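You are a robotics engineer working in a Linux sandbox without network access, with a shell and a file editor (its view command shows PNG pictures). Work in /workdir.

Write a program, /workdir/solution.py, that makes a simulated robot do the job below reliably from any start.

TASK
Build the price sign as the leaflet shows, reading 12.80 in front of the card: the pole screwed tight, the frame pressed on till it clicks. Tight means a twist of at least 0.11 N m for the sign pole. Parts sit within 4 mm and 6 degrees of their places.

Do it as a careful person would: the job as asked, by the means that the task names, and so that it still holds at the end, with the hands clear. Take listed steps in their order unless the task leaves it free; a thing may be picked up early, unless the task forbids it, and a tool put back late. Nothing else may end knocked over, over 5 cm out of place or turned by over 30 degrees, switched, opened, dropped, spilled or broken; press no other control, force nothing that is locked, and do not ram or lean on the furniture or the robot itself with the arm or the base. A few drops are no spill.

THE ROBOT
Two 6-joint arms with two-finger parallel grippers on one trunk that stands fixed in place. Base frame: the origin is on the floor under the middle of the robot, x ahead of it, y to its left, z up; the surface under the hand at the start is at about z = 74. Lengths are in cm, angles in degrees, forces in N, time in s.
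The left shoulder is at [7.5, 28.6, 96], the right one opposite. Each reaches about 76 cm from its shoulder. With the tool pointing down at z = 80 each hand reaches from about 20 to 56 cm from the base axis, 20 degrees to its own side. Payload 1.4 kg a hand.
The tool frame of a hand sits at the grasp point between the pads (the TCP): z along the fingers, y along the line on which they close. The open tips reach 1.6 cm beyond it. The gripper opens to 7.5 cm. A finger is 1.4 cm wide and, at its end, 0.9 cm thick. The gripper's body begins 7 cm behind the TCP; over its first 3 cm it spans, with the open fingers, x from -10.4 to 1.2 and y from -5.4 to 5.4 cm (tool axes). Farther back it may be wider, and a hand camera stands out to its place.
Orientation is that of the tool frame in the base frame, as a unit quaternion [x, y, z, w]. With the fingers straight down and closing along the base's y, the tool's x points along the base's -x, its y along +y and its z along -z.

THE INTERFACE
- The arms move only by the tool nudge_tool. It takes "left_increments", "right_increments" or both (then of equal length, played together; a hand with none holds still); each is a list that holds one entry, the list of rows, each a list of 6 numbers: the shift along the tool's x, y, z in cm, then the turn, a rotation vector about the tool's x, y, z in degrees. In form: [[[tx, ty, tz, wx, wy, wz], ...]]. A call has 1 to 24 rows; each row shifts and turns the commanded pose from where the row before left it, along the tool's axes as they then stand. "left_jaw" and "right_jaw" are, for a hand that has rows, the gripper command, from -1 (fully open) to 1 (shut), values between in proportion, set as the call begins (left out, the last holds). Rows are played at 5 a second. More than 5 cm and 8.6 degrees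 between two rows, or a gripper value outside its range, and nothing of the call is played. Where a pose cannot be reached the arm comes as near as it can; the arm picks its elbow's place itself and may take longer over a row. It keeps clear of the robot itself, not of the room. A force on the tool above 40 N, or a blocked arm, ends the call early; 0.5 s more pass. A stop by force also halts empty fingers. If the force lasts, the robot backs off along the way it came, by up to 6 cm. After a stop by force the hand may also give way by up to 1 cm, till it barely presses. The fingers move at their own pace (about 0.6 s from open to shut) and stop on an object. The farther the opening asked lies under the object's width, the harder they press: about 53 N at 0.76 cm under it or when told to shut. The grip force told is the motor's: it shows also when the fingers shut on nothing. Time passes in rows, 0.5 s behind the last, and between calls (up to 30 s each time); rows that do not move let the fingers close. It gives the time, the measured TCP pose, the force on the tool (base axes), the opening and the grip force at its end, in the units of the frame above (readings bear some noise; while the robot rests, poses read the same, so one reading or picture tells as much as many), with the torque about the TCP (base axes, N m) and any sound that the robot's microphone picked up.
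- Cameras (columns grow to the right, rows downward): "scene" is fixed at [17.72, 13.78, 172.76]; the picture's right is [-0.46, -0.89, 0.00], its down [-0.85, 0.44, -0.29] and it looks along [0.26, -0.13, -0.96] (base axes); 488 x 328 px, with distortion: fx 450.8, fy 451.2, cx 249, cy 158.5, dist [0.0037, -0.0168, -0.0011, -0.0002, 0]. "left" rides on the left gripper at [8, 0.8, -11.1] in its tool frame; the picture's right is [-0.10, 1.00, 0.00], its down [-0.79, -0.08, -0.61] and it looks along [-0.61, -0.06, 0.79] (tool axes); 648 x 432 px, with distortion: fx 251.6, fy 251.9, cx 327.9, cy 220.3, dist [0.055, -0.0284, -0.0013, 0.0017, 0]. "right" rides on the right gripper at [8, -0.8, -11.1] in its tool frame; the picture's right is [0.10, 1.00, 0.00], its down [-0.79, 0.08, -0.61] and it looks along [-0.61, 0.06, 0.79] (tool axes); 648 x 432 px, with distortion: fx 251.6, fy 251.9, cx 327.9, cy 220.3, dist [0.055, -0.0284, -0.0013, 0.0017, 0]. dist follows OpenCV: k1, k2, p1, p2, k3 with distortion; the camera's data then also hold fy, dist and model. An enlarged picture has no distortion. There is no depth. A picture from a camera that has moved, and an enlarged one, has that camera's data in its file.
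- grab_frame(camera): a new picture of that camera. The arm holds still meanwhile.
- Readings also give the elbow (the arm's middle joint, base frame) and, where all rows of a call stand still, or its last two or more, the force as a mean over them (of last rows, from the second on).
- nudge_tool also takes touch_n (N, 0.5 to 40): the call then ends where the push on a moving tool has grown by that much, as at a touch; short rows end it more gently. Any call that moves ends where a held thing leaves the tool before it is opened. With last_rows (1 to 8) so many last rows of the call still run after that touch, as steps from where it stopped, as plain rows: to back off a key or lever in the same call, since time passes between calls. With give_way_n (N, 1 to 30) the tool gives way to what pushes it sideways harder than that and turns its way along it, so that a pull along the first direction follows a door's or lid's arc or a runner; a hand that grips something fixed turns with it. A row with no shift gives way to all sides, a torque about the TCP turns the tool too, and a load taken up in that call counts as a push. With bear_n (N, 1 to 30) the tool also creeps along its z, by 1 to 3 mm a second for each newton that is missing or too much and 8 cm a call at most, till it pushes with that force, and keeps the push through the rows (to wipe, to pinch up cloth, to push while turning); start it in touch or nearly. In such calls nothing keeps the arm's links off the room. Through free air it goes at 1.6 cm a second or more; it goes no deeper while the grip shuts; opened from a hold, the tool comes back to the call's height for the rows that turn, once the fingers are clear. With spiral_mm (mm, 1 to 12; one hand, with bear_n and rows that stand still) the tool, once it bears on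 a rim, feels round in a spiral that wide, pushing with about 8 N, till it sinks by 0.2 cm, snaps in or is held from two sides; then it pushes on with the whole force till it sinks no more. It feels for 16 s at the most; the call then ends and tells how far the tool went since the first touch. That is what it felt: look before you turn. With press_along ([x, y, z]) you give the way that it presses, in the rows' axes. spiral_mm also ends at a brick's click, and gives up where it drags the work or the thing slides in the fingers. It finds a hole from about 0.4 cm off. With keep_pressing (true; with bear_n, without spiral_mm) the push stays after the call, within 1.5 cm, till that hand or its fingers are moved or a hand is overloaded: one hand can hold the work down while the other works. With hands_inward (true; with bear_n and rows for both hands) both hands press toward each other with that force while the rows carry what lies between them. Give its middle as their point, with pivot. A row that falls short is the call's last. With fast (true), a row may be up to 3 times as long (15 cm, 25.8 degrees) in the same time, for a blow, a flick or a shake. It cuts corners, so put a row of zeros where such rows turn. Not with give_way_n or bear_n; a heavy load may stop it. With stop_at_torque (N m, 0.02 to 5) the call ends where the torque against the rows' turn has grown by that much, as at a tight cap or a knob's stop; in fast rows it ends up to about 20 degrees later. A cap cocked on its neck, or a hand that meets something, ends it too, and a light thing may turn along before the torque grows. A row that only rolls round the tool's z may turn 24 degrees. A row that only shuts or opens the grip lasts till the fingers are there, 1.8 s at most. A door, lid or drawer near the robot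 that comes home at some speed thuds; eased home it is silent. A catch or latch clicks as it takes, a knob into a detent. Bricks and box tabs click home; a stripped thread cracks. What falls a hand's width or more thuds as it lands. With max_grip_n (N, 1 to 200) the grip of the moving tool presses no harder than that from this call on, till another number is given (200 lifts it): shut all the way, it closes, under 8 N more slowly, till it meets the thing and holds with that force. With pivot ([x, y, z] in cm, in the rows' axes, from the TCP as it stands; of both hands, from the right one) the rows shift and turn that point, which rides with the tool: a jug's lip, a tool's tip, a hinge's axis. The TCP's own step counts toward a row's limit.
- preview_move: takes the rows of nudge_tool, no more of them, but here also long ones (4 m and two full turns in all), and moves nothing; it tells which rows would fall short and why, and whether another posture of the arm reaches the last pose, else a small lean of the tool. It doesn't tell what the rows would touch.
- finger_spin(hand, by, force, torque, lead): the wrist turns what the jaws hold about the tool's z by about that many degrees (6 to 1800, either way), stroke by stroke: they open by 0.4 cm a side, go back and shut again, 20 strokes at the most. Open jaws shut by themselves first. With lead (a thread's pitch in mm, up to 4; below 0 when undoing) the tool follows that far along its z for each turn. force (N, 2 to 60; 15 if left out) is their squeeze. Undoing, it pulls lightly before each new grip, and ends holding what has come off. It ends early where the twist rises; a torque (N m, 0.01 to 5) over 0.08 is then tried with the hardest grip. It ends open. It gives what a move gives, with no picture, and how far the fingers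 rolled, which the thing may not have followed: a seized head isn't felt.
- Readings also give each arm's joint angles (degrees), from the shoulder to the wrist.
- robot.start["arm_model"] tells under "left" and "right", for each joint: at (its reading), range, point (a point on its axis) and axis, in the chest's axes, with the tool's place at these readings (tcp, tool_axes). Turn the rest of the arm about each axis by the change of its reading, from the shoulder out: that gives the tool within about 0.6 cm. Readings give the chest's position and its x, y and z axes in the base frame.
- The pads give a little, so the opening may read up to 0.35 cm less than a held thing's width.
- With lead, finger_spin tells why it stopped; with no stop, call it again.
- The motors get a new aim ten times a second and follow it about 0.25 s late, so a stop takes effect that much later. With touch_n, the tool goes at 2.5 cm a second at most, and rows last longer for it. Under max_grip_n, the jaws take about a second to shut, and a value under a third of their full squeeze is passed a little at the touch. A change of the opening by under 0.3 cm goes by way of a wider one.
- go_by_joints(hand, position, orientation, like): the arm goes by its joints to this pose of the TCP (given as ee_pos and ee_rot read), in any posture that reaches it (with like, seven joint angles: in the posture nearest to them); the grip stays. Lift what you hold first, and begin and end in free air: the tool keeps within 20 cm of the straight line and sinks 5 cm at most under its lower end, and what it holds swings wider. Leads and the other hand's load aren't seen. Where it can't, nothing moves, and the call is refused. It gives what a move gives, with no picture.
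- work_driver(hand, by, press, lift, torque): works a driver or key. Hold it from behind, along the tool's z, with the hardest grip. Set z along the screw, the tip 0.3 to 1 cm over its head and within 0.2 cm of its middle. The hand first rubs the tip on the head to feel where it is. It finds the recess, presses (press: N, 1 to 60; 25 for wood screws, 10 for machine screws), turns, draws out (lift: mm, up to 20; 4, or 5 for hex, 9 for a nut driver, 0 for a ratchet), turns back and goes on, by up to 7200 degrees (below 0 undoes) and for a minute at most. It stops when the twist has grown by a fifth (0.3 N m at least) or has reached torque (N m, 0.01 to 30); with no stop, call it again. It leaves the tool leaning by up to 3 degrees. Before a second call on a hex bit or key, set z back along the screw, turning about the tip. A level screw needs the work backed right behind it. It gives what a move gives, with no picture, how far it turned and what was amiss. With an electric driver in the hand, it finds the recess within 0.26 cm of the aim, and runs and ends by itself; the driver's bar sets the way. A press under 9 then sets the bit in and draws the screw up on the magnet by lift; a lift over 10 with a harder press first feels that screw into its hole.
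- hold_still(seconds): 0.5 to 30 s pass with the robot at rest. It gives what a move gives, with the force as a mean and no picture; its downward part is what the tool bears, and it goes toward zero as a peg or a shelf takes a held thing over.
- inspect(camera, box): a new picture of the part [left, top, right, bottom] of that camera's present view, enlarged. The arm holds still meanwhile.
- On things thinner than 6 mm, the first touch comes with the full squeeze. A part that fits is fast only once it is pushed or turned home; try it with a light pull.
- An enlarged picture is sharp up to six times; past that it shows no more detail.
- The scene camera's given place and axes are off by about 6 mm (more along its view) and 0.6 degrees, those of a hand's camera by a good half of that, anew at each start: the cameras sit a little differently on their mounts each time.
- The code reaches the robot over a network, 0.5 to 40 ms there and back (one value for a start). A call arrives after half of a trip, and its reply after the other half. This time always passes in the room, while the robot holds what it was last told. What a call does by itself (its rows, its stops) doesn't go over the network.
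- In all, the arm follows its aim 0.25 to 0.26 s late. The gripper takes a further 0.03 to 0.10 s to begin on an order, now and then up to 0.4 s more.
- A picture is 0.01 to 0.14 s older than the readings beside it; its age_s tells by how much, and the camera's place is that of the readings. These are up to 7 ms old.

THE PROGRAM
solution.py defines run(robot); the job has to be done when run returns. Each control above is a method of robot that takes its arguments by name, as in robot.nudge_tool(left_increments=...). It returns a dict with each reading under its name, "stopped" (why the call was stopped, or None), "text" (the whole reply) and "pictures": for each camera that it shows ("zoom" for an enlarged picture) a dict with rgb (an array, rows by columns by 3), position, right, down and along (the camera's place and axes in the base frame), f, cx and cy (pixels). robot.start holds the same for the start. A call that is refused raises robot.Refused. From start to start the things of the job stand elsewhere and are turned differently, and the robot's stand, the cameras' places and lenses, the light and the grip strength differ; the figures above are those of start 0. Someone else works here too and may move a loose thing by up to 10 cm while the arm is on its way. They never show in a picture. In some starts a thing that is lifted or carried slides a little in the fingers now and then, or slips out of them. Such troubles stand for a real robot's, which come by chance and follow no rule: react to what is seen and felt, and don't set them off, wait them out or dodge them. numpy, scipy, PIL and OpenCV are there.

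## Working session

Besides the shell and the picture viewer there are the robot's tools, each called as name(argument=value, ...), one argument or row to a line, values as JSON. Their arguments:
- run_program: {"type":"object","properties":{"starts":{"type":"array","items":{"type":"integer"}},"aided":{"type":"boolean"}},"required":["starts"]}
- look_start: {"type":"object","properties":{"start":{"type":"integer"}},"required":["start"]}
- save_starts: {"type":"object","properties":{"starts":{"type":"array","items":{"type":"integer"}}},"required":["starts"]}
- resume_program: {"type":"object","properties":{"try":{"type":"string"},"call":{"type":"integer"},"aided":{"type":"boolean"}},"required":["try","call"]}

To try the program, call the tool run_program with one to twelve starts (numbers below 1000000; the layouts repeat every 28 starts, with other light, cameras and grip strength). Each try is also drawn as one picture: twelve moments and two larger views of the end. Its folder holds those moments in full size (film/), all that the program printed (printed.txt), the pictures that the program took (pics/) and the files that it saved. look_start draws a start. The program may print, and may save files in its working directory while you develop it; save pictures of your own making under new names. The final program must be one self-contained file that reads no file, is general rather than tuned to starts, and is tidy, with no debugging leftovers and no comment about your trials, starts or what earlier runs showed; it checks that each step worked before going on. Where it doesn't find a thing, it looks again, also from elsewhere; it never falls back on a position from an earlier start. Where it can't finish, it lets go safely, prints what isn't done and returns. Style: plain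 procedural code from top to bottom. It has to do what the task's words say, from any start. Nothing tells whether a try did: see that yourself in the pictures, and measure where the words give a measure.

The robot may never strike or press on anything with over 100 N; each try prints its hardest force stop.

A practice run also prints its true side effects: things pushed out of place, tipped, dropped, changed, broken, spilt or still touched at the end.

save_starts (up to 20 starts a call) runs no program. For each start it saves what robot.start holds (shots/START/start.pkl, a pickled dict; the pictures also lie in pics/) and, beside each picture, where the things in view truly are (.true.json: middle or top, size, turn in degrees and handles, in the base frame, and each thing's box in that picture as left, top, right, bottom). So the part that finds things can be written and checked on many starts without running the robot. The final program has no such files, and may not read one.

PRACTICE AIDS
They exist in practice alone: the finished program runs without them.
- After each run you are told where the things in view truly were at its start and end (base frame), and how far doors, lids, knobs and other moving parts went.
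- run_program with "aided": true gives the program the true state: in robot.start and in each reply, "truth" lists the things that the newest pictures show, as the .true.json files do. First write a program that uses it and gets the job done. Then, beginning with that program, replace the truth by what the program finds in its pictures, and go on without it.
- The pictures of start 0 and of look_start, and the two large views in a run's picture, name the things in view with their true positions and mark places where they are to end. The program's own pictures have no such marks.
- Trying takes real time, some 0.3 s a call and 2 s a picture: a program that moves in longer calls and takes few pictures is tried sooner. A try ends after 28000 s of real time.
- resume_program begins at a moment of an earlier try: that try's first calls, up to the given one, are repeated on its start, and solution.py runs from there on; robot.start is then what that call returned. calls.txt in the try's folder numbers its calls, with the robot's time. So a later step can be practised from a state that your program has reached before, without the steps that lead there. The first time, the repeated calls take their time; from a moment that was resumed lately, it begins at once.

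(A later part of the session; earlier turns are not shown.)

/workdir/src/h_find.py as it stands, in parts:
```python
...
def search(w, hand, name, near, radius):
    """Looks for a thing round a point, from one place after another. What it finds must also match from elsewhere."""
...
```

```bash
cd /workdir && cat dev/hooks.py dev/run.py dev/inject.py dev/ev.py dev/seg.sh dev/lib.py dev/mo.py dev/ed.py; ls runs | tail -30
```

```text
# ---- dev hooks
import pickle, time, os, copy, traceback
np.set_printoptions(precision=2,suppress=True,linewidth=200)
exec_dbg=None
DEV={'n':0,'calls':0,'truth':{},'views':[],'log':None,'clock':0}
def say(*a):
    if DEV['log'] is None: DEV['log']=open('log.txt','a')
    print('[%d %.0f]'%(DEV['calls'],DEV['clock']),*a,file=DEV['log'],flush=True)
class Spy:
    def __init__(s,r): s.r=r; s.start=r.start; s.Refused=r.Refused; s.keep(r.start)
    def keep(s,x):
        if isinstance(x.get('truth'),list):
            for t in x['truth']: DEV['truth'][t['name']]=t
        DEV['clock']=x.get('clock',DEV['clock'])
    def __getattr__(s,n):
        def call(**k):
            x=getattr(s.r,n)(**k); DEV['calls']+=1; s.keep(x); DEV['last']=x
            opt={a:b for a,b in k.items() if 'increments' not in a and 'jaw' not in a}
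            extra=[l for l in x['text'].split('\n') if l.strip() and not l.startswith(('left_','right_','chest','clock','truth','left joints allow','right joints allow','stops so far'))]
            if n not in('inspect','grab_frame') and extra: say(' ',n,opt,'|','STOP' if x.get('stopped') else '',' '.join(extra)[:300],[k for k in x if not k.startswith(('left_','right_','chest','clock','truth','left joints allow','right joints allow','text','stopped','pictures'))])
            return x
        return call
_observe=observe
def observe(w,view,names,*a,**k):
    t=time.time(); m=_observe(w,view,names,*a,**k)
    if 'id' not in view: DEV['n']+=1; view['id']=DEV['n']; view['used']=[]
    view['used']+= [n for n in m if n not in view['used']]
    B=bodies_in(w,view,view['used']); cv2.imwrite('o%03d.jpg'%view['id'],overlay(view,B,len(view['used'])))
    allnames=list(view['used'])+[n for n in known(w) if n not in view['used']]
    if view['id']%1==0: pickle.dump({'rgb':view['rgb'],'f':view['f'],'centre':view['centre'],'size':view['size'],'camera':view['camera'],'cam':where(w,view['camera']),'match':m,'poses':{n:b[1] for n,b in zip(allnames,B)}},open('v%03d.pkl'%view['id'],'wb'))
    say('obs',view['id'],view['camera'][0],'f%.0f'%view['f'],' '.join('%s=%.2f'%(n.replace(' finger ','F').replace('left','l').replace('right','r').replace(' ',''),x) for n,x in m.items()),'%.1fs'%(time.time()-t))
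    return m
def checkpoint(w,tag):
    pickle.dump(({k:v for k,v in w.items() if k!='robot'},DEV['calls']),open('ck_%s.pkl'%tag,'wb')); 
def restore(robot,path):
    w,DEV['calls']=pickle.load(open(path,'rb')); w['robot']=robot; note(w,robot.start); return w
def show(w,*names):
    for n in names:
        T=where(w,n); say('   ',n,T[:3,3],'yaw %.1f'%yaw_of(T),'up',np.degrees(T[:2,2]))
def tell(*names):
    for n in names:
        t=DEV['truth'].get(n)
        if t: say('    TRUE',n,t['centre'],t['yaw'],t['tilt'],t['foot_top_z'])
def force(hand):
    x=DEV['last']; return x.get(hand+'_mean force',x.get(hand+'_force')),x.get(hand+'_wrist_torque')
def overlay(view, bodies, used, scale=1, gamma=0.7):
    im=(255*(view['rgb']/255.)**gamma).astype('u1')[:,:,::-1]
    im=cv2.resize(im,None,fx=scale,fy=scale,interpolation=cv2.INTER_CUBIC)
    cols=[(0,255,0),(0,0,255),(255,0,255),(255,128,0),(0,200,255)]
    for k in range(used):
        for u in edges_in_view(view,bodies,k)['uv']:
            cv2.circle(im,tuple(np.rint(((u+.5)*scale-.5)*8).astype(int).tolist()),6,cols[k%5],-1,cv2.LINE_AA,3)
    return im
def contact_sheet(path, ims, cols=2, W=None):
    if W: ims=[cv2.resize(i,None,fx=min(W/i.shape[1],W*0.675/i.shape[0]),fy=min(W/i.shape[1],W*0.675/i.shape[0]),interpolation=cv2.INTER_AREA) for i in ims]
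    h=max(i.shape[0] for i in ims); w=max(i.shape[1] for i in ims)
    ims=[np.pad(i,((0,h-i.shape[0]),(0,w-i.shape[1]),(0,0))) for i in ims]
    while len(ims)%cols: ims.append(np.zeros_like(ims[0]))
    cv2.imwrite(path,np.vstack([np.hstack(ims[i:i+cols]) for i in range(0,len(ims),cols)]))
def show_in(w,n,p):
    T=relative(w,n,p)[0]; say('    in',p,n,T[:3,3],turn_of(T[:3,:3]))
TN={'pole':('sign pole',5.25),'frame':('number frame',3.05),'card':('rice wine card',6),'tile 6':('number one tile',3.1),'tile 3':('number two tile',3.1),'tile 0':('number eight tile',3.1),'tile 4':('number zero tile',3.1)}
_measure_grip=measure_grip
def measure_grip(w,hand,name):
    before=apply(where(w,name),TN[name][1]*EZ); r=_measure_grip(w,hand,name); t=DEV['truth']
    if TN[name][0] in t and 'sign foot' in t:
        ref=np.array(t['sign foot']['centre'])-apply(where(w,'foot'),1.6*EZ)
        say('TRUE',name.replace(' ',''),np.array(t[TN[name][0]]['centre'])-ref-apply(where(w,name),TN[name][1]*EZ),'was',np.array(t[TN[name][0]]['centre'])-ref-before,t[TN[name][0]]['tilt'])
    return r

_run=run
def run(robot):
    try: _run(Spy(robot))
    except Exception: say(traceback.format_exc()); print(traceback.format_exc()[-600:])

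RNG={}
def rng(w):
    if 'r' not in RNG: RNG['r']=np.random.default_rng(int(abs(w['robot'].start['left_ee_pos'][0]*100)+abs(w['robot'].start['left_force'][1])*1e5)); RNG['seen']=set()
    return RNG['r']
def displace(w,root):
    r=rng(w); group=[root]
    if root in('board','frame') and all(n in things(w) and w['nodes'][n]['parent'] is None for n in('board','frame')) and norm(middle_of(w,'board')[:2]-middle_of(w,'frame')[:2])<9: group=['board','frame']
    skip=[n for g in group for n in with_parts(w,g)]; solids=obstacles(w,skip)[1:]; c=middle_of(w,root)*(1,1,0)
    for _ in range(60):
        a=r.uniform(0,6.28); d=r.uniform(2,10)*np.array([np.cos(a),np.sin(a),0]); yaw=0 if root=='foot' else r.uniform(-15,15)
        M=stand(*(c+d),yaw)@shift(*-c)
        if d[0]<max(0,50-c[0]) and c[0]+d[0]>28 and min(clearance(solids,apply(M,outline(w,n)),0) for n in skip)>1.5:
            for g in group: w['nodes'][g]['pose']=M@w['nodes'][g]['pose']
            say('MOVED inject',group,d[:2],'%.0f'%yaw); return
_pick=pick
def pick(w,hand,name,*a):
    r=rng(w); root=lineage(w,name)[-1]
    if ('p',name) not in RNG['seen'] and r.uniform()<(.12 if 'tile' in name else .35): displace(w,root)
    RNG['seen'].add(('p',name))
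    return _pick(w,hand,name,*a)
_enter=enter
def enter(w,hand,name,*a):
    r=rng(w)
    if ('e',name) not in RNG['seen'] and r.uniform()<(.07 if 'tile' in name else .2): displace(w,'foot')
    RNG['seen'].add(('e',name))
    return _enter(w,hand,name,*a)
import sys,re,glob
for d in sorted(glob.glob('/workdir/runs/%s_start%s'%(sys.argv[1],sys.argv[2] if len(sys.argv)>2 else '*'))):
    out=[];pecks=0
    for l in open(d+'/log.txt'):
        m=re.match(r'\[(\d+) (\d+)\] +(.*)',l)
        if not m: out.append(l.strip()[:100]); continue
        c,t,x=m.groups(); x=re.sub(r' +',' ',x).replace('[ ','[').replace(' ]',']')
        v=[float(a) for a in re.findall(r'-?\d+\.\d*',x)]
        if x.startswith('above'):
            pecks+=1
        elif x.startswith('GRIP'):
            if max(map(abs,v[1:4]))>.35 or max(map(abs,v[4:7]))>3.5 or v[0]<.6: out.append(f'@{c} grip {x.split(" 0.")[0][5:]} {v[0]} '+' '.join('%.1f'%a for a in v[1:]))
        elif x.startswith('TRUE') and (max(map(abs,v[:3]))>.45): out.append(f'@{c} '+x)
        elif x.startswith('STEP'):
            p=x.split(); n=p[1].replace('fit_sheet','s').replace('start_','').replace('_','')+(p[2] if len(p)>3 else '')
            if p[-1]=='None': continue
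            if p[-1]!='True' or pecks>1: out.append(f'@{c} {n}'+('' if p[-1]=='True' else ':FAIL')+(f' x{pecks}' if pecks>1 else ''))
            pecks=0
        elif x.startswith('REFIT'):
            if v[1]>max(.62,v[0]+.09) and (max(map(abs,v[2:5]))>.35 or max(map(abs,v[5:8]))>3): out.append(f'@{c} refit {x.split()[1]} {v[1]} '+' '.join('%.1f'%a for a in v[2:]))
        elif re.match('MOVED|FIND|DROP|SQUAR|NOT ',x) or 'STOP' in x and 'torque' not in x or 'heard' in x and 'snap' not in x: out.append(f'@{c} '+x[:70])
        elif x.startswith('spot') and any(v[1:]): out.append('spot %d %d'%tuple(v[1:3]))
        elif x.startswith('twist'): out.append('tw %.2f'%v[0])
    print(d.split('start')[-1],'|','; '.join(out))
#!/bin/bash
# dev/seg.sh run start from to [exclude-regex] [width]
awk -v a=$3 -v b=$4 '{c=substr($1,2)+0} c>=a&&c<=b' /workdir/runs/$1_start$2/log.txt | grep -v -E -e "${5:-try |coarse}" | sed 's/^\[\([0-9]*\) [0-9]*\] */\1 /; s/tile[0-9]=[0-9.]* //g; s/ [0-9.]*s$//' | tr -s ' ' | sed 's/\[ /[/g; s/ \]/]/g; s/\([ =\[-]\)0\./\1./g' | cut -c1-${6:-120}
import pickle,glob,json,time,sys,os
for f in sorted(glob.glob('/workdir/src/*.py'))+['/workdir/dev/dbg.py']: exec(compile(open(f).read(),f,'exec'))
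np.set_printoptions(precision=2,suppress=True,linewidth=200)
def loadv(path):
    d=pickle.load(open(path,'rb')); d['tones']=cv2.GaussianBlur(np.log(d['rgb'].astype(np.float32)+16),(0,0),.8); return d
def bundle(build,p0,sp,items,stages=(8,6,4,3,3),sg=(1,1,1,5,5,5)):
    """items: dicts view, T (camera frame), others [(shape,T)]"""
    p=np.array(p0,float); n=len(p); sg=np.array(sg,float)
    for far in stages:
        sh=build(p); shd=[build(p+1e-5*e) for e in np.eye(n)]; data=[]
        for i,it in enumerate(items):
            v,T=it['view'],it['T']; e=edges_in_view(v,[(sh,T)]+it['others'],0)
            if not len(e['uv']): continue
            eye=inv(T)[:3,3]; base=shown_edges(sh,eye); idx=np.abs(base[None,:,:3]-e['points'][:,None]).sum(2).argmin(1)
            Jp=np.zeros((len(idx),n))
            for j,s in enumerate(shd):
                b=shown_edges(s,eye)
                if b.shape==base.shape: Jp[:,j]=(e['rate'][:,:3]*(b[idx,:3]-base[idx,:3])).sum(1)*1e5
            G,S=edge_profiles(v,e['uv'],e['normal'],e['sign'],far); data.append((i,np.c_[Jp,e['rate']],G,S,e['weight']))
        N=n+6*len(items); x=np.zeros(N); prior=np.r_[sp,np.tile(sg,len(items))]; cur=np.r_[p-p0,np.zeros(N-n)]
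        for sigma in np.geomspace(max(1,far/2.5),max(1,far/6),6):
            H=np.diag(1/prior**2); b=-(cur+x)/prior**2; tot=hit=0; rs=[]
            for i,J,G,S,W in data:
                ix=np.r_[np.arange(n),n+6*i+np.arange(6)]
                miss=S-(J@x[ix])[:,None]; like=G*np.exp(-.5*(miss/sigma)**2); t=like.sum(1)
                tr=W*t/(t+.15)/sigma**2*.25; r=(like*miss).sum(1)/(t+1e-9)
                H[np.ix_(ix,ix)]+=(J*tr[:,None]).T@J; b[ix]+=J.T@(tr*r); tot+=W.sum(); hit+=(W*like.max(1)).sum(); rs.append(r[t>.3]); items[i]['m']=(W*like.max(1)).sum()/W.sum()
            x+=np.linalg.solve(H,b)
        p=p+x[:n]
        for i,it in enumerate(items): it['T']=nudged(it['T'],x[n+6*i:n+6*i+6])
        print(far,'match %.3f rms %.2f'%(hit/tot,np.concatenate(rs).std()),np.round(p,3).tolist())
    print('sd',np.round(np.sqrt(np.diag(np.linalg.inv(H))[:n]),3).tolist())
    return p
def crop(it,shape,scale=None,size=(430,290)):
    v=it['view']; e=edges_in_view(v,[(shape,it['T'])]+it['others'],0); lo,hi=e['uv'].min(0)-10,e['uv'].max(0)+10
    s=min(size[0]/(hi-lo)[0],size[1]/(hi-lo)[1]); im=overlay(v,[(shape,it['T'])]+it['others'],1,scale=s)
    c=((lo+hi)/2*s).astype(int); im=cv2.copyMakeBorder(im,400,400,400,400,0); return im[400+c[1]-size[1]//2:400+c[1]+size[1]//2,400+c[0]-size[0]//2:400+c[0]+size[0]//2]
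import sys,cv2,numpy as np
out=sys.argv[1]; cols=int(sys.argv[2]); W=int(sys.argv[3]); fs=sys.argv[4:]
ims=[]
for f in fs:
    im=cv2.imread(f); H=int(W*2/3)
    im=cv2.resize(im,(W,H),interpolation=cv2.INTER_AREA if im.shape[1]>W else cv2.INTER_CUBIC)
    cv2.putText(im,'/'.join([f.split('/')[1] if f.startswith('runs') else '',f.split('/')[-1]]),(3,14),0,0.45,(0,0,255),1); ims.append(im)
while len(ims)%cols: ims.append(np.zeros_like(ims[0]))
cv2.imwrite(out,np.vstack([np.hstack(ims[i:i+cols]) for i in range(0,len(ims),cols)]))
def sub(f,a,b,n=1):
    f='/workdir/src/'+f
    s=open(f).read(); assert s.count(a)>=1,(f,a); assert n==0 or s.count(a)==n,(f,a,s.count(a)); open(f,'w').write(s.replace(a,b))
036_start94
036_start95
036_start96
036_start97
036_start98
036_start99
037_start100
037_start101
037_start102
037_start103
037_start104
037_start105
037_start106
037_start107
037_start108
037_start109
037_start110
037_start111
038_start106
038_start109
038_start110
038_start112
038_start113
038_start114
038_start115
038_start116
038_start117
038_start118
038_start119
038_start120
```

```bash
cd /workdir && python3 dev/ev.py 038 | cut -c1-900; ls runs/038_start117 runs/038_start117/film | head -40 | tr '\n' ' '; grep -n -E "pick frame|DROPPED" runs/038_start117/log.txt runs/038_start120/log.txt runs/038_start110/log.txt | cut -c1-200
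```

```text
106 | spot -4 2; @100 grip pole 0.64 -0.0 -0.0 2.5 -2.2 -1.3 0.0; tw 0.47; @494 s3:FAIL; @580 grip card 0.82 0.1 -0.0 0.2 0.1 7.5 -0.1
109 | tw 0.51; @204 refit board 0.73 0.1 0.5 -0.0 0.0 0.0 1.8; @204 pressframe:FAIL; @369 s0 x2; @615 s4 x2
110 | spot -12 8; tw 0.40; @204 FIND AGAIN frame frame; @217 pressframe:FAIL; @239 nudge_tool {} | STOP stopped in row 8 (left hand): the held thing left; @239 DROPPED frame {'left': 0.0, 'right': 7.51} [49.02 6.71 84.61]; @239 pressframe:FAIL; @239 FIND AGAIN frame frame; @242 refit board 0.78 -0.5 0.2 0.0 -0.0 0.0 0.7; @470 s1 x2; @600 refit easel 0.68 0.7 0.2 0.0 0.0 0.0 -6.6
112 | tw 0.46
113 | tw 0.42; @191 screwpole x2; @499 s1:FAIL x4; @554 grip tile 3 0.66 -0.0 0.0 0.7 -0.0 -0.0 0.1; @580 s1 x2
114 | tw 0.53; @578 s4 x2
115 | spot -8 4; tw 0.57; @470 grip tile 4 0.56 -0.0 0.0 0.0 0.2 -0.6 -0.0; @578 s4 x2
116 | tw 0.47; @428 grip tile 4 0.57 -0.1 -0.0 0.1 0.1 1.0 -0.0; @457 grip tile 4 0.55 -0.0 0.0 0.0 -0.1 0.3 0.0; @535 s3 x4; @634 s4 x2
117 | tw 0.41; @190 DROPPED frame {'left': 0.45, 'right': 7.5} [32.3 23.52 79.66]; @190 pressframe:FAIL; @190 FIND AGAIN frame frame; @211 FIND AGAIN frame frame; @292 pressframe:FAIL; @292 FIND AGAIN frame frame; @373 pressframe:FAIL; @373 FIND AGAIN frame frame; @435 FIND AGAIN frame frame; @516 pressframe:FAIL; @516 FIND AGAIN frame frame; @597 pressframe:FAIL
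118 | spot -16 0; tw 0.46
119 | spot -10 4; tw 0.45; @273 grip tile 6 0.75 0.0 0.0 0.6 0.2 1.5 -0.7; @439 s2 x2; @553 grip card 0.84 0.1 -0.0 0.1 -0.0 4.4 -0.0; @580 s4 x2
120 | spot -4 4; tw 0.48; @211 screwpole x2; @230 DROPPED frame {'left': 0.47, 'right': 7.51} [45.71 9.27 78.99]; @230 pressframe:FAIL; @230 FIND AGAIN frame frame; @264 nudge_tool {'max_grip_n': 200} | STOP stopped in row 1 (left hand): th; @278 refit board 0.75 -0.4 -0.5 0.0 -0.0 0.0 -2.3; @278 pressframe:FAIL; @521 s2:FAIL; @606 s3:FAIL
runs/038_start117: calls.txt film film.png log.txt o001.jpg o002.jpg o003.jpg o004.jpg o005.jpg o006.jpg o007.jpg o008.jpg o009.jpg o010.jpg o011.jpg o012.jpg o013.jpg o014.jpg o015.jpg o016.jpg o017.jpg o018.jpg o019.jpg o020.jpg o021.jpg o022.jpg o023.jpg o024.jpg o025.jpg o026.jpg o027.jpg o028.jpg o029.jpg o030.jpg o031.jpg o032.jpg o033.jpg o034.jpg o035.jpg runs/038_start117/log.txt:121:[171 286] pick frame [0.  0.  3.9] [ 0.  0. -1.]
runs/038_start117/log.txt:130:[190 305] DROPPED frame {'left': 0.45, 'right': 7.5} [32.3  23.52 79.66]
runs/038_start117/log.txt:174:[204 331] pick frame [-0.    0.4   6.01] [ 0.   -0.91 -0.42]
runs/038_start117/log.txt:911:[428 685] pick frame [-0.    0.4   6.01] [ 0.   -0.91 -0.42]
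runs/038_start120/log.txt:120:[211 330] pick frame [0.  0.  3.9] [ 0.  0. -1.]
runs/038_start120/log.txt:129:[230 351] DROPPED frame {'left': 0.47, 'right': 7.51} [45.71  9.27 78.99]
runs/038_start120/log.txt:184:[243 374] pick frame [ 4.5 -0.6  3.5] [ 0.5   0.87 -0.  ]
runs/038_start120/log.txt:198:[278 413] pick frame [-0.   -1.78  6.01] [ 0.    0.91 -0.42]
runs/038_start120/log.txt:224:[336 469] pick frame [0.  0.  3.9] [ 0.  0. -1.]
runs/038_start110/log.txt:112:[179 300] pick frame [-0.   -1.38  6.48] [ 0.    0.57 -0.82]
runs/038_start110/log.txt:160:[217 345] pick frame [-0.   -1.58  6.3 ] [ 0.    0.74 -0.67]
runs/038_start110/log.txt:170:[239 368] DROPPED frame {'left': 0.0, 'right': 7.51} [49.02  6.71 84.61]
runs/038_start110/log.txt:212:[252 388] pick frame [0.  0.  3.9] [ 0.34  0.   -0.94]
runs/038_start110/log.txt:238:[303 441] pick frame [0.  0.  3.9] [ 0.  0. -1.]
```

```bash
cd /workdir && dev/seg.sh 038 117 171 212 "coarse" 150 | head -70; python3 dev/mo.py /tmp/a.png 3 560 runs/038_start117/o04{1,2,3,4,5,6,7,8,9}.jpg
```

```text
171 obs 39 r f1035 foot=.76 frame=.82 board=.74 pole=.69
171 in place pole ['0.80 .82', '0.69 .74']
171 STEP screw_pole True
171 pick frame [. . 3.9] [. . -1.]
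175 obs 40 l f252 foot=.90 frame=.80 board=.75 easel=.90 card=.62
180 obs 41 l f384 foot=.91 frame=.82 board=.77
180 in place frame ['0.80 .80', '0.82 .82']
181 down frame 2.5 [.21 -.08 .34 -.4 -.71 .23]
182 down frame 0 [.19 -.15 .31 -.4 -.71 .33]
185 obs 42 l f252 foot=.86 frame=.79 board=.78 easel=.90 card=.73
187 gap frame 2.94
190 obs 43 l f252 foot=.86 frame=.26 board=.74 pole=.55 easel=.91 card=.66
190 DROPPED frame {'left': .45, 'right': 7.5} [32.3 23.52 79.66]
190 STEP press_frame False
190 FIND AGAIN frame frame
194 obs 44 l f252 foot=.78 board=.75 pole=.73 rack=.86 easel=.87 card=.82
194 try frame .26 -66 show .98 [32.59 22.91 79.83] -125 [. -. 1.]
194 try frame .37 -20 show 1.00 [36.36 20.19 73.9] -125 [-. -. 1.]
194 try frame .32 -32 show 1.00 [36.57 20.52 73.91] 55 [-. -. 1.]
194 try frame .34 -19 show 1.00 [38.88 18.51 75.57] -125 [-.82 .57 -.]
194 try frame .62 17 show 1.00 [34.44 22.04 76.15] 55 [.82 -.57 -.09]
194 try frame .53 10 show 1.00 [34.5 21.95 76.28] -124 [.82 -.55 -.16]
194 try frame .40 -12 show 1.00 [40.09 18.14 75.27] 56 [-.82 .55 .15]
197 obs 45 l f252 foot=.83 frame=.58 board=.75 pole=.71 rack=.84 easel=.88 card=.79
197 REFIT frame .58 .58 [-.06 .07 -.06 .27 -.39 .21]
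197 try frame .60 20 show 1.00 [34.41 21.78 76.4] 56 [.82 -.54 -.21]
197 try frame .35 -34 show 1.00 [36.67 20.34 74.34] 55 [. -.01 1.]
197 try frame .38 -25 show 1.00 [36.57 20.26 74.65] -125 [-.03 .02 1.]
197 try frame .59 19 show 1.00 [34.73 21.81 75.24] 55 [.81 -.58 .08]
197 try frame .36 -21 show 1.00 [39.67 18.09 75.89] -126 [-.81 .58 -.11]
197 try frame .31 -41 show 1.00 [39.73 18.13 75.92] 54 [-.81 .58 -.12]
197 try frame .50 9 show 1.00 [34.7 21.82 75.27] -125 [.81 -.58 .09]
197 try frame .27 -64 show 1.00 [33.38 16.04 74.27] 51 [-.01 .01 1.]
197 try frame .31 -52 show 1.00 [34.62 17.5 74.45] -125 [-.01 . 1.]
197 try frame .45 0 show 1.00 [32.26 18.91 76.39] 55 [.81 -.56 -.18]
197 try frame .36 -26 show 1.00 [36.67 13.87 76.26] -124 [-.81 .56 -.17]
197 try frame .33 -34 show 1.00 [37.39 15.12 76.88] 58 [-.81 .5 -.31]
197 try frame .38 -12 show 1.00 [32.34 19.32 76.54] -125 [.82 -.56 -.14]
197 try frame .29 -51 show 1.00 [38.73 23.36 74.51] 55 [-.01 .01 1.]
197 try frame .30 -51 show 1.00 [38.71 23.23 74.4] -126 [-. . 1.]
197 try frame .38 -9 show 1.00 [36.76 25.51 76.48] 53 [.79 -.61 -.07]
197 try frame .26 -43 show 1.00 [41.76 21.1 75.91] -126 [-.8 .59 -.08]
197 try frame .26 -55 show 1.00 [41.98 20.83 75.85] 50 [-.76 .65 -.02]
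197 try frame .35 -15 show 1.00 [36.83 25.25 76.51] -127 [.77 -.6 -.21]
200 obs 46 l f252 foot=.83 frame=.55 board=.78 pole=.73 rack=.86 easel=.87 card=.86
200 REFIT frame .55 .54 [.06 .03 . -.07 .06 .02]
201 try frame .43 -4 show 1.00 [34.59 21.96 76.66] 55 [.79 -.55 -.26]
201 try frame .26 -99 show 1.00 [37.37 19.93 72.67] 54 [.01 -.01 1.]
201 try frame .28 -100 show 1.00 [37.47 19.87 73.36] -126 [-.01 .02 1.]
201 try frame .47 4 show 1.00 [34.55 21.95 75.87] 56 [.83 -.56 -.01]
201 try frame .19 -97 show 1.00 [39.8 18.33 75.96] -125 [-.8 .57 -.18]
201 try frame .27 -103 show 1.00 [40.24 18.11 75.4] 57 [-.83 .54 .12]
201 try frame .35 -29 show 1.00 [34.76 21.98 75.74] -125 [.82 -.57 -.07]
204 obs 47 l f252 foot=.74 frame=.53 board=.77 pole=.77 rack=.82 easel=.86 card=.61
204 REFIT frame .53 .57 [-.03 .01 -.02 .19 -.18 -.76]
204 pick frame [-. .4 6.01] [. -.91 -.42]
207 obs 48 l f252 foot=.78 frame=.36 board=.68 pole=.61 rack=.85 easel=.92
207 REFIT frame .36 .44 [-.09 .07 -.03 -.23 .2 -1.59]
211 obs 49 l f565 foot=.51 frame=.40 board=.78
211 REFIT frame .40 .49 [-.11 -.06 .03 1.02 -.52 -.56]
211 REFIT foot .51 .52 [.04 .01 . . -. -.]
211 in place frame ['0.36 .36', '0.40 .40']
211 FIND AGAIN frame frame
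```

View /tmp/a.png

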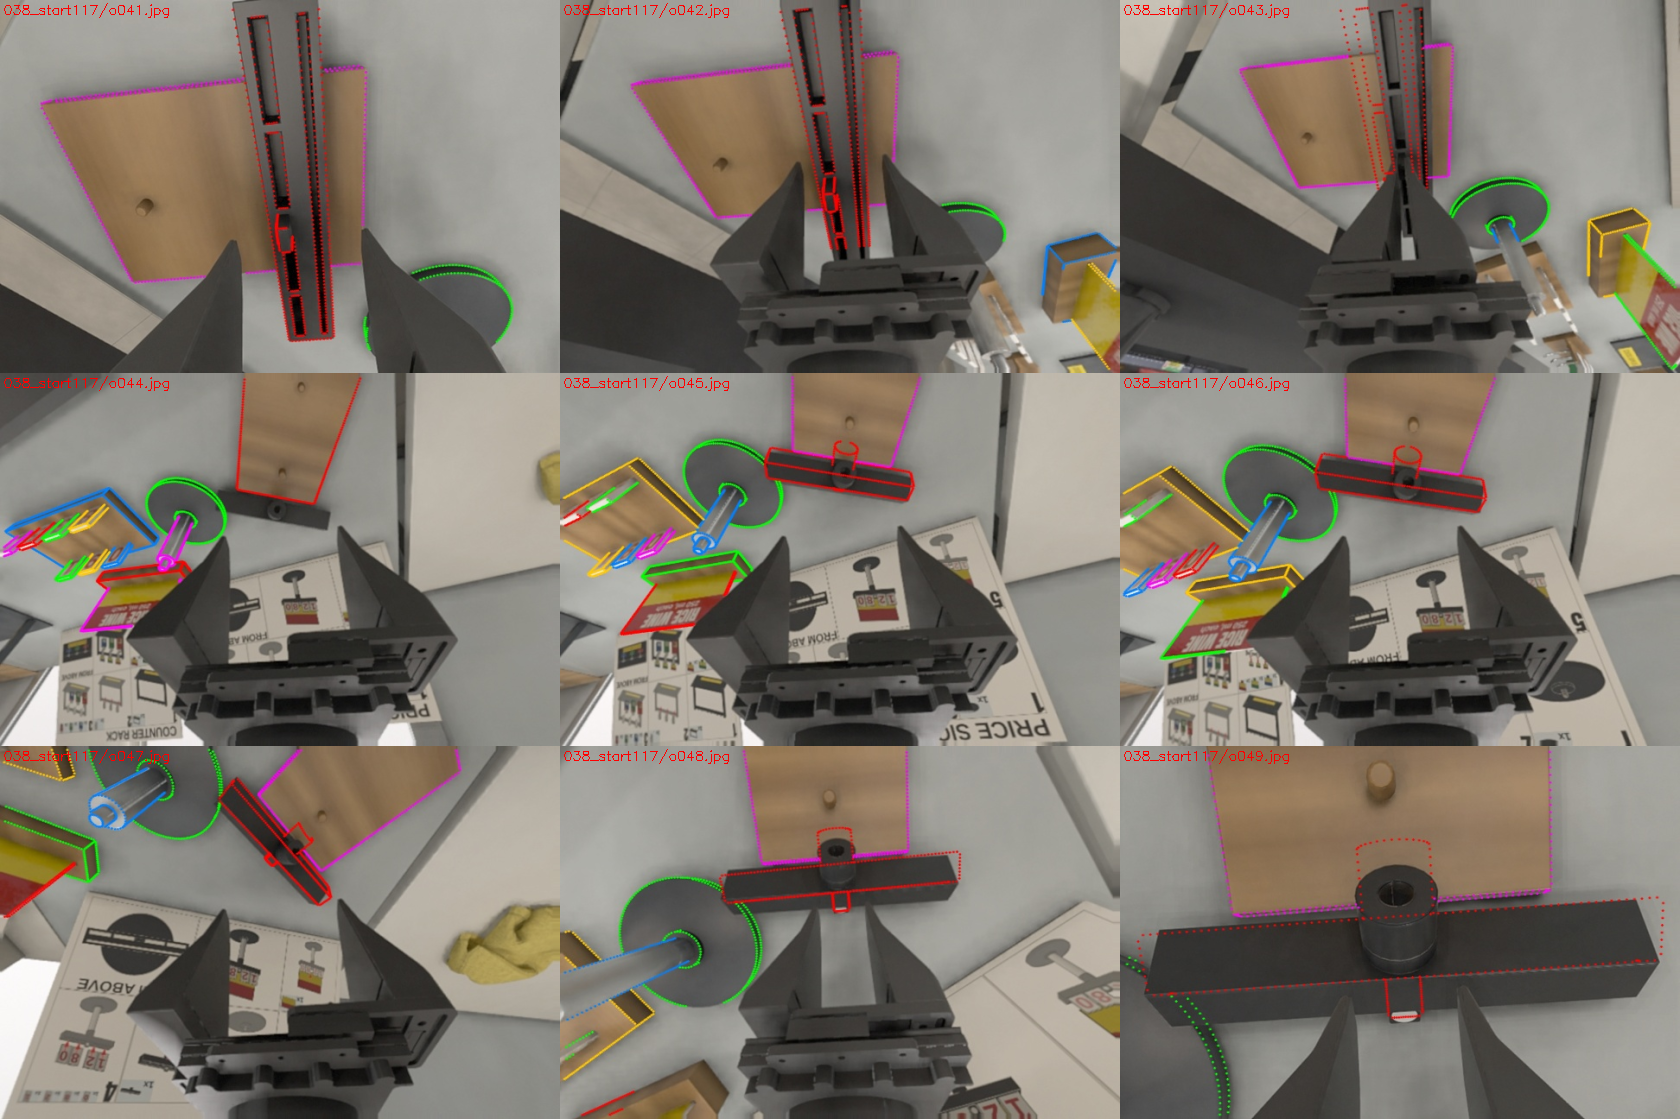

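```bash
cd /workdir && cat > dev/slides.py <<'E'
import re,glob,sys
n={}
for d in sorted(glob.glob('/workdir/runs/0[3-9]*_start*')):
    try: L=open(d+'/log.txt').read().split('\n')
    except: continue
    after=None
    for i,l in enumerate(L):
        m=re.match(r'\[(\d+) (\d+)\] +(.*)',l)
        if not m: continue
        x=m.group(3)
        if x.startswith('gap '):
            name=x[4:].rsplit(' ',1)[0]; key=name.replace(' ',''); n[name.split()[0]]=n.get(name.split()[0],0)+1
            o=[k for k in L[i+1:i+4] if ' obs ' in k]
            s=re.search(key+r'=([\d.]+)',o[0]) if o else None
            after=s.group(1) if s else '-'; first=True
        if x.startswith('GRIP'):
            v=[float(a) for a in re.findall(r'-?\d+\.\d*',x)]
            if max(map(abs,v[1:4]))>.45 or max(map(abs,v[4:]))>5: print(d[14:],m.group(1),name,'first' if first else 'later','after lift',after,v)
            first=False
        if x.startswith('DROPPED') or 'left the' in x: print(d[14:],m.group(1),x[:90],after)
print(n)
E
python3 dev/slides.py | cut -c1-150
```

```text
033_start56 232 frame first after lift 0.84 [0.83, 0.02, 0.0, 0.6, 0.6, -1.1, -0.11]
033_start64 103 pole first after lift 0.44 [0.71, 0.02, -0.05, 1.73, -0.21, -0.09, 0.01]
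033_start64 264 frame first after lift 0.83 [0.8, -0.02, 0.01, 0.5, 0.47, -1.15, -0.05]
033_start65 392 tile 3 later after lift 0.63 [0.67, -0.01, 0.01, 0.59, -0.02, 0.96, -0.02]
033_start65 507 tile 0 first after lift 0.77 [0.61, 0.04, 0.0, 0.65, -0.15, 1.97, 0.14]
033_start65 591 tile 4 first after lift 0.86 [0.63, -0.15, 0.0, 0.63, -0.2, 0.76, 0.01]
033_start66 189 frame first after lift 0.83 [0.83, -0.04, 0.0, 1.29, 0.05, -1.12, -0.08]
033_start66 507 card first after lift 0.73 [0.77, 0.3, 0.0, 0.46, 0.06, 8.02, -0.18]
033_start70 507 tile 4 later after lift 0.79 [0.69, -0.11, 0.01, 0.63, -0.02, 1.33, -0.04]
033_start70 555 card first after lift 0.81 [0.78, 0.18, -0.0, 0.72, 0.18, -0.63, -0.06]
034_start75 191 frame first after lift 0.82 [0.82, -0.01, -0.0, 0.97, 0.07, -0.61, -0.11]
034_start86 598 tile 4 later after lift 0.80 [0.61, 0.05, 0.0, -0.09, 0.04, 8.06, -0.07]
034_start86 633 tile 4 later after lift 0.80 [0.5, -0.05, 0.0, 0.11, -0.03, -7.88, 0.06]
034_start86 660 tile 4 later after lift 0.80 [0.49, -0.18, 0.0, 0.28, -0.09, -6.13, 0.03]
034_start86 722 card first after lift 0.79 [0.83, 0.16, -0.01, 0.07, 0.1, 5.13, -0.08]
036_start93 70 nudge_tool {} | STOP stopped in row 2 (left hand): the held thing left the tool; the comma 0.71
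037_start100 374 tile 3 later after lift 0.82 [0.63, -0.0, -0.0, 0.74, 0.03, -0.95, 0.06]
037_start104 415 tile 0 later after lift 0.81 [0.57, -0.12, 0.0, 0.8, 0.02, 1.87, -0.04]
037_start105 204 frame first after lift 0.84 [0.82, -0.01, 0.01, 0.62, 0.21, -1.05, -0.09]
037_start107 105 pole first after lift 0.46 [0.74, 0.36, 0.54, 1.61, -4.29, 2.94, 0.04]
037_start107 499 card first after lift 0.83 [0.84, 0.19, -0.01, 0.78, 0.16, -0.63, 0.01]
037_start108 196 frame first after lift 0.80 [0.82, -0.0, 0.01, 0.6, 0.27, -1.08, -0.04]
037_start108 308 tile 3 first after lift 0.72 [0.66, 0.03, -0.0, 0.79, -0.17, 2.12, 0.28]
038_start106 100 pole first after lift 0.47 [0.64, -0.01, -0.02, 2.52, -2.18, -1.26, 0.02]
038_start106 580 card first after lift 0.63 [0.82, 0.12, -0.0, 0.22, 0.09, 7.46, -0.1]
038_start110 239 nudge_tool {} | STOP stopped in row 8 (left hand): the held thing left the tool; the comma 0.83
038_start110 239 DROPPED frame {'left': 0.0, 'right': 7.51} [49.02  6.71 84.61] 0.83
038_start113 554 tile 3 later after lift 0.78 [0.66, -0.03, 0.01, 0.72, -0.01, -0.02, 0.09]
038_start117 190 DROPPED frame {'left': 0.45, 'right': 7.5} [32.3  23.52 79.66] 0.26
038_start119 273 tile 6 first after lift 0.74 [0.75, 0.03, 0.01, 0.61, 0.24, 1.52, -0.71]
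038_start120 230 DROPPED frame {'left': 0.47, 'right': 7.51} [45.71  9.27 78.99] 0.26
{'pole': 57, 'frame': 93, 'tile': 222, 'card': 55, 'foot': 28}
```

```bash
cd /workdir && dev/seg.sh 038 120 230 280 "coarse|try " 190 | head -50; python3 dev/mo.py /tmp/a.png 3 500 $(for n in $(awk '{c=substr($1,2)+0} c>=230&&c<=278 && /obs/ {print $4}' runs/038_start120/log.txt | uniq | tail -9); do printf "runs/038_start120/o%03d.jpg " $n; done)
```

```text
230 obs 49 l f252 foot=.88 frame=.26 board=.69 pole=.72 rack=.85
230 DROPPED frame {'left': .47, 'right': 7.51} [45.71 9.27 78.99]
230 STEP press_frame False
230 FIND AGAIN frame frame
233 obs 50 l f252 foot=.87 board=.71 pole=.66 rack=.87 easel=.89 card=.74
236 obs 51 l f252 foot=.87 frame=.81 board=.72 pole=.56 rack=.95 easel=.85 card=.61
239 obs 52 l f252 foot=.85 frame=.81 board=.73 pole=.80 rack=.95 easel=.86 card=.54
243 obs 53 l f252 frame=.83 board=.69
243 pick frame [4.5 -.6 3.5] [.5 .87 -.]
246 obs 54 l f252 foot=.82 frame=.71 board=.79 pole=.73 rack=.84 easel=.89
252 obs 55 l f498 foot=.75 frame=.69 board=.79
252 in place frame ['0.71 .71', '0.69 .69']
253 down frame 2.5 [.12 -.14 .9 -.56 -.8 -.04]
255 down frame 0 [.13 -.02 .39 -.11 .2 -.]
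260 obs 56 l f252 foot=.82 frame=.70 board=.75 pole=.73 rack=.90
264 nudge_tool {'max_grip_n': 200} | STOP stopped in row 1 (left hand): the force on the tool passed its limit at 40 N (the readings are from after the stop); the commanded pose is now the m
265 gap frame 2.06
268 obs 57 l f252 foot=.82 frame=.76 board=.77 pole=.80 rack=.82 easel=.86 card=.39
271 obs 58 l f252 foot=.85 frame=.75 board=.74 pole=.44 rack=.92 easel=.88 card=.70
278 obs 59 l f252 foot=.86 frame=.67 board=.21 pole=.42 rack=.93 easel=.88 card=.72
278 REFIT board .21 .75 [-.37 -.54 . -. . -2.33]
278 STEP press_frame False
278 pick frame [-. -1.78 6.01] [. .91 -.42]
```

View /tmp/a.png

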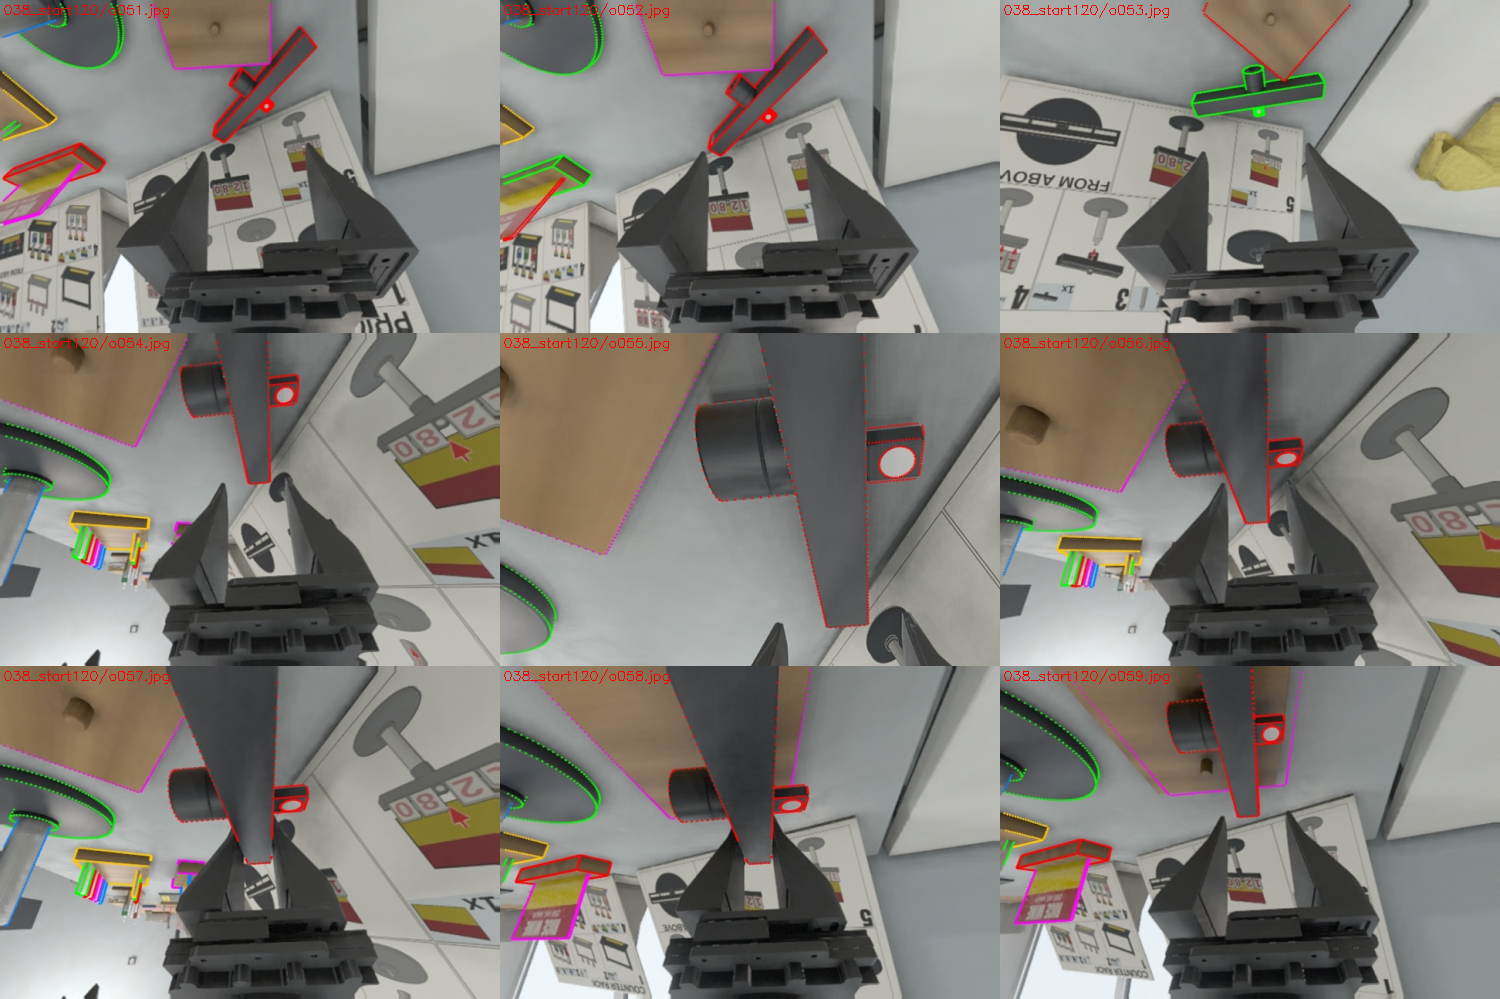

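```bash
cd /workdir && grep -E "^\[26[0-5] " runs/038_start120/log.txt | cut -c1-420; sed -n 258,268p runs/038_start120/calls.txt | cut -c1-300; cat runs/038_start120/printed.txt | head; grep -n "try frame" runs/038_start120/log.txt | sed -n '18,60p' | awk '$5>0.7' | cut -c1-140
```

```text
[260 390] obs 56 l f252 foot=0.82 frame=0.70 board=0.75 pole=0.73 rack=0.90 tile0=0.74 tile1=0.87 tile2=0.84 tile3=0.65 tile4=0.63 tile5=0.39 1.0s
[264 394]   nudge_tool {'max_grip_n': 200} | STOP stopped in row 1 (left hand): the force on the tool passed its limit at 40 N (the readings are from after the stop); the commanded pose is now the measured one ['stops so far']
[265 396] gap frame 2.06
258 389.5 s nudge_tool
259 390.5 s hold_still
260 390.5 s grab_frame
261 392.0 s nudge_tool
262 392.8 s nudge_tool
263 393.5 s nudge_tool
264 394.2 s nudge_tool
265 395.6 s nudge_tool
266 398.5 s nudge_tool
267 399.5 s hold_still
268 399.6 s grab_frame
The sign is built.
36:[19 19] try frame 0.83 178 show 1.00 [46.04  9.26 75.22] -43 [-0.04 -0.03  1.  ]
37:[19 19] try frame 0.83 178 show 1.00 [46.02  9.24 75.16] -43 [-0.03 -0.03  1.  ]
146:[233 354] try frame 0.85 47 show 1.00 [48.37 11.33 75.44] 114 [0.91 0.41 0.01]
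147:[233 354] try frame 0.87 62 show 1.00 [48.39 11.36 75.39] -66 [0.91 0.41 0.01]
156:[236 362] try frame 0.81 65 show 1.00 [48.4  11.36 75.42] -66 [0.91 0.41 0.  ]
160:[236 362] try frame 0.75 44 show 1.00 [48.35 11.34 75.54] 114 [0.91 0.41 0.02]
161:[236 362] try frame 0.81 65 show 1.00 [48.38 11.37 75.46] -66 [0.91 0.41 0.  ]
```

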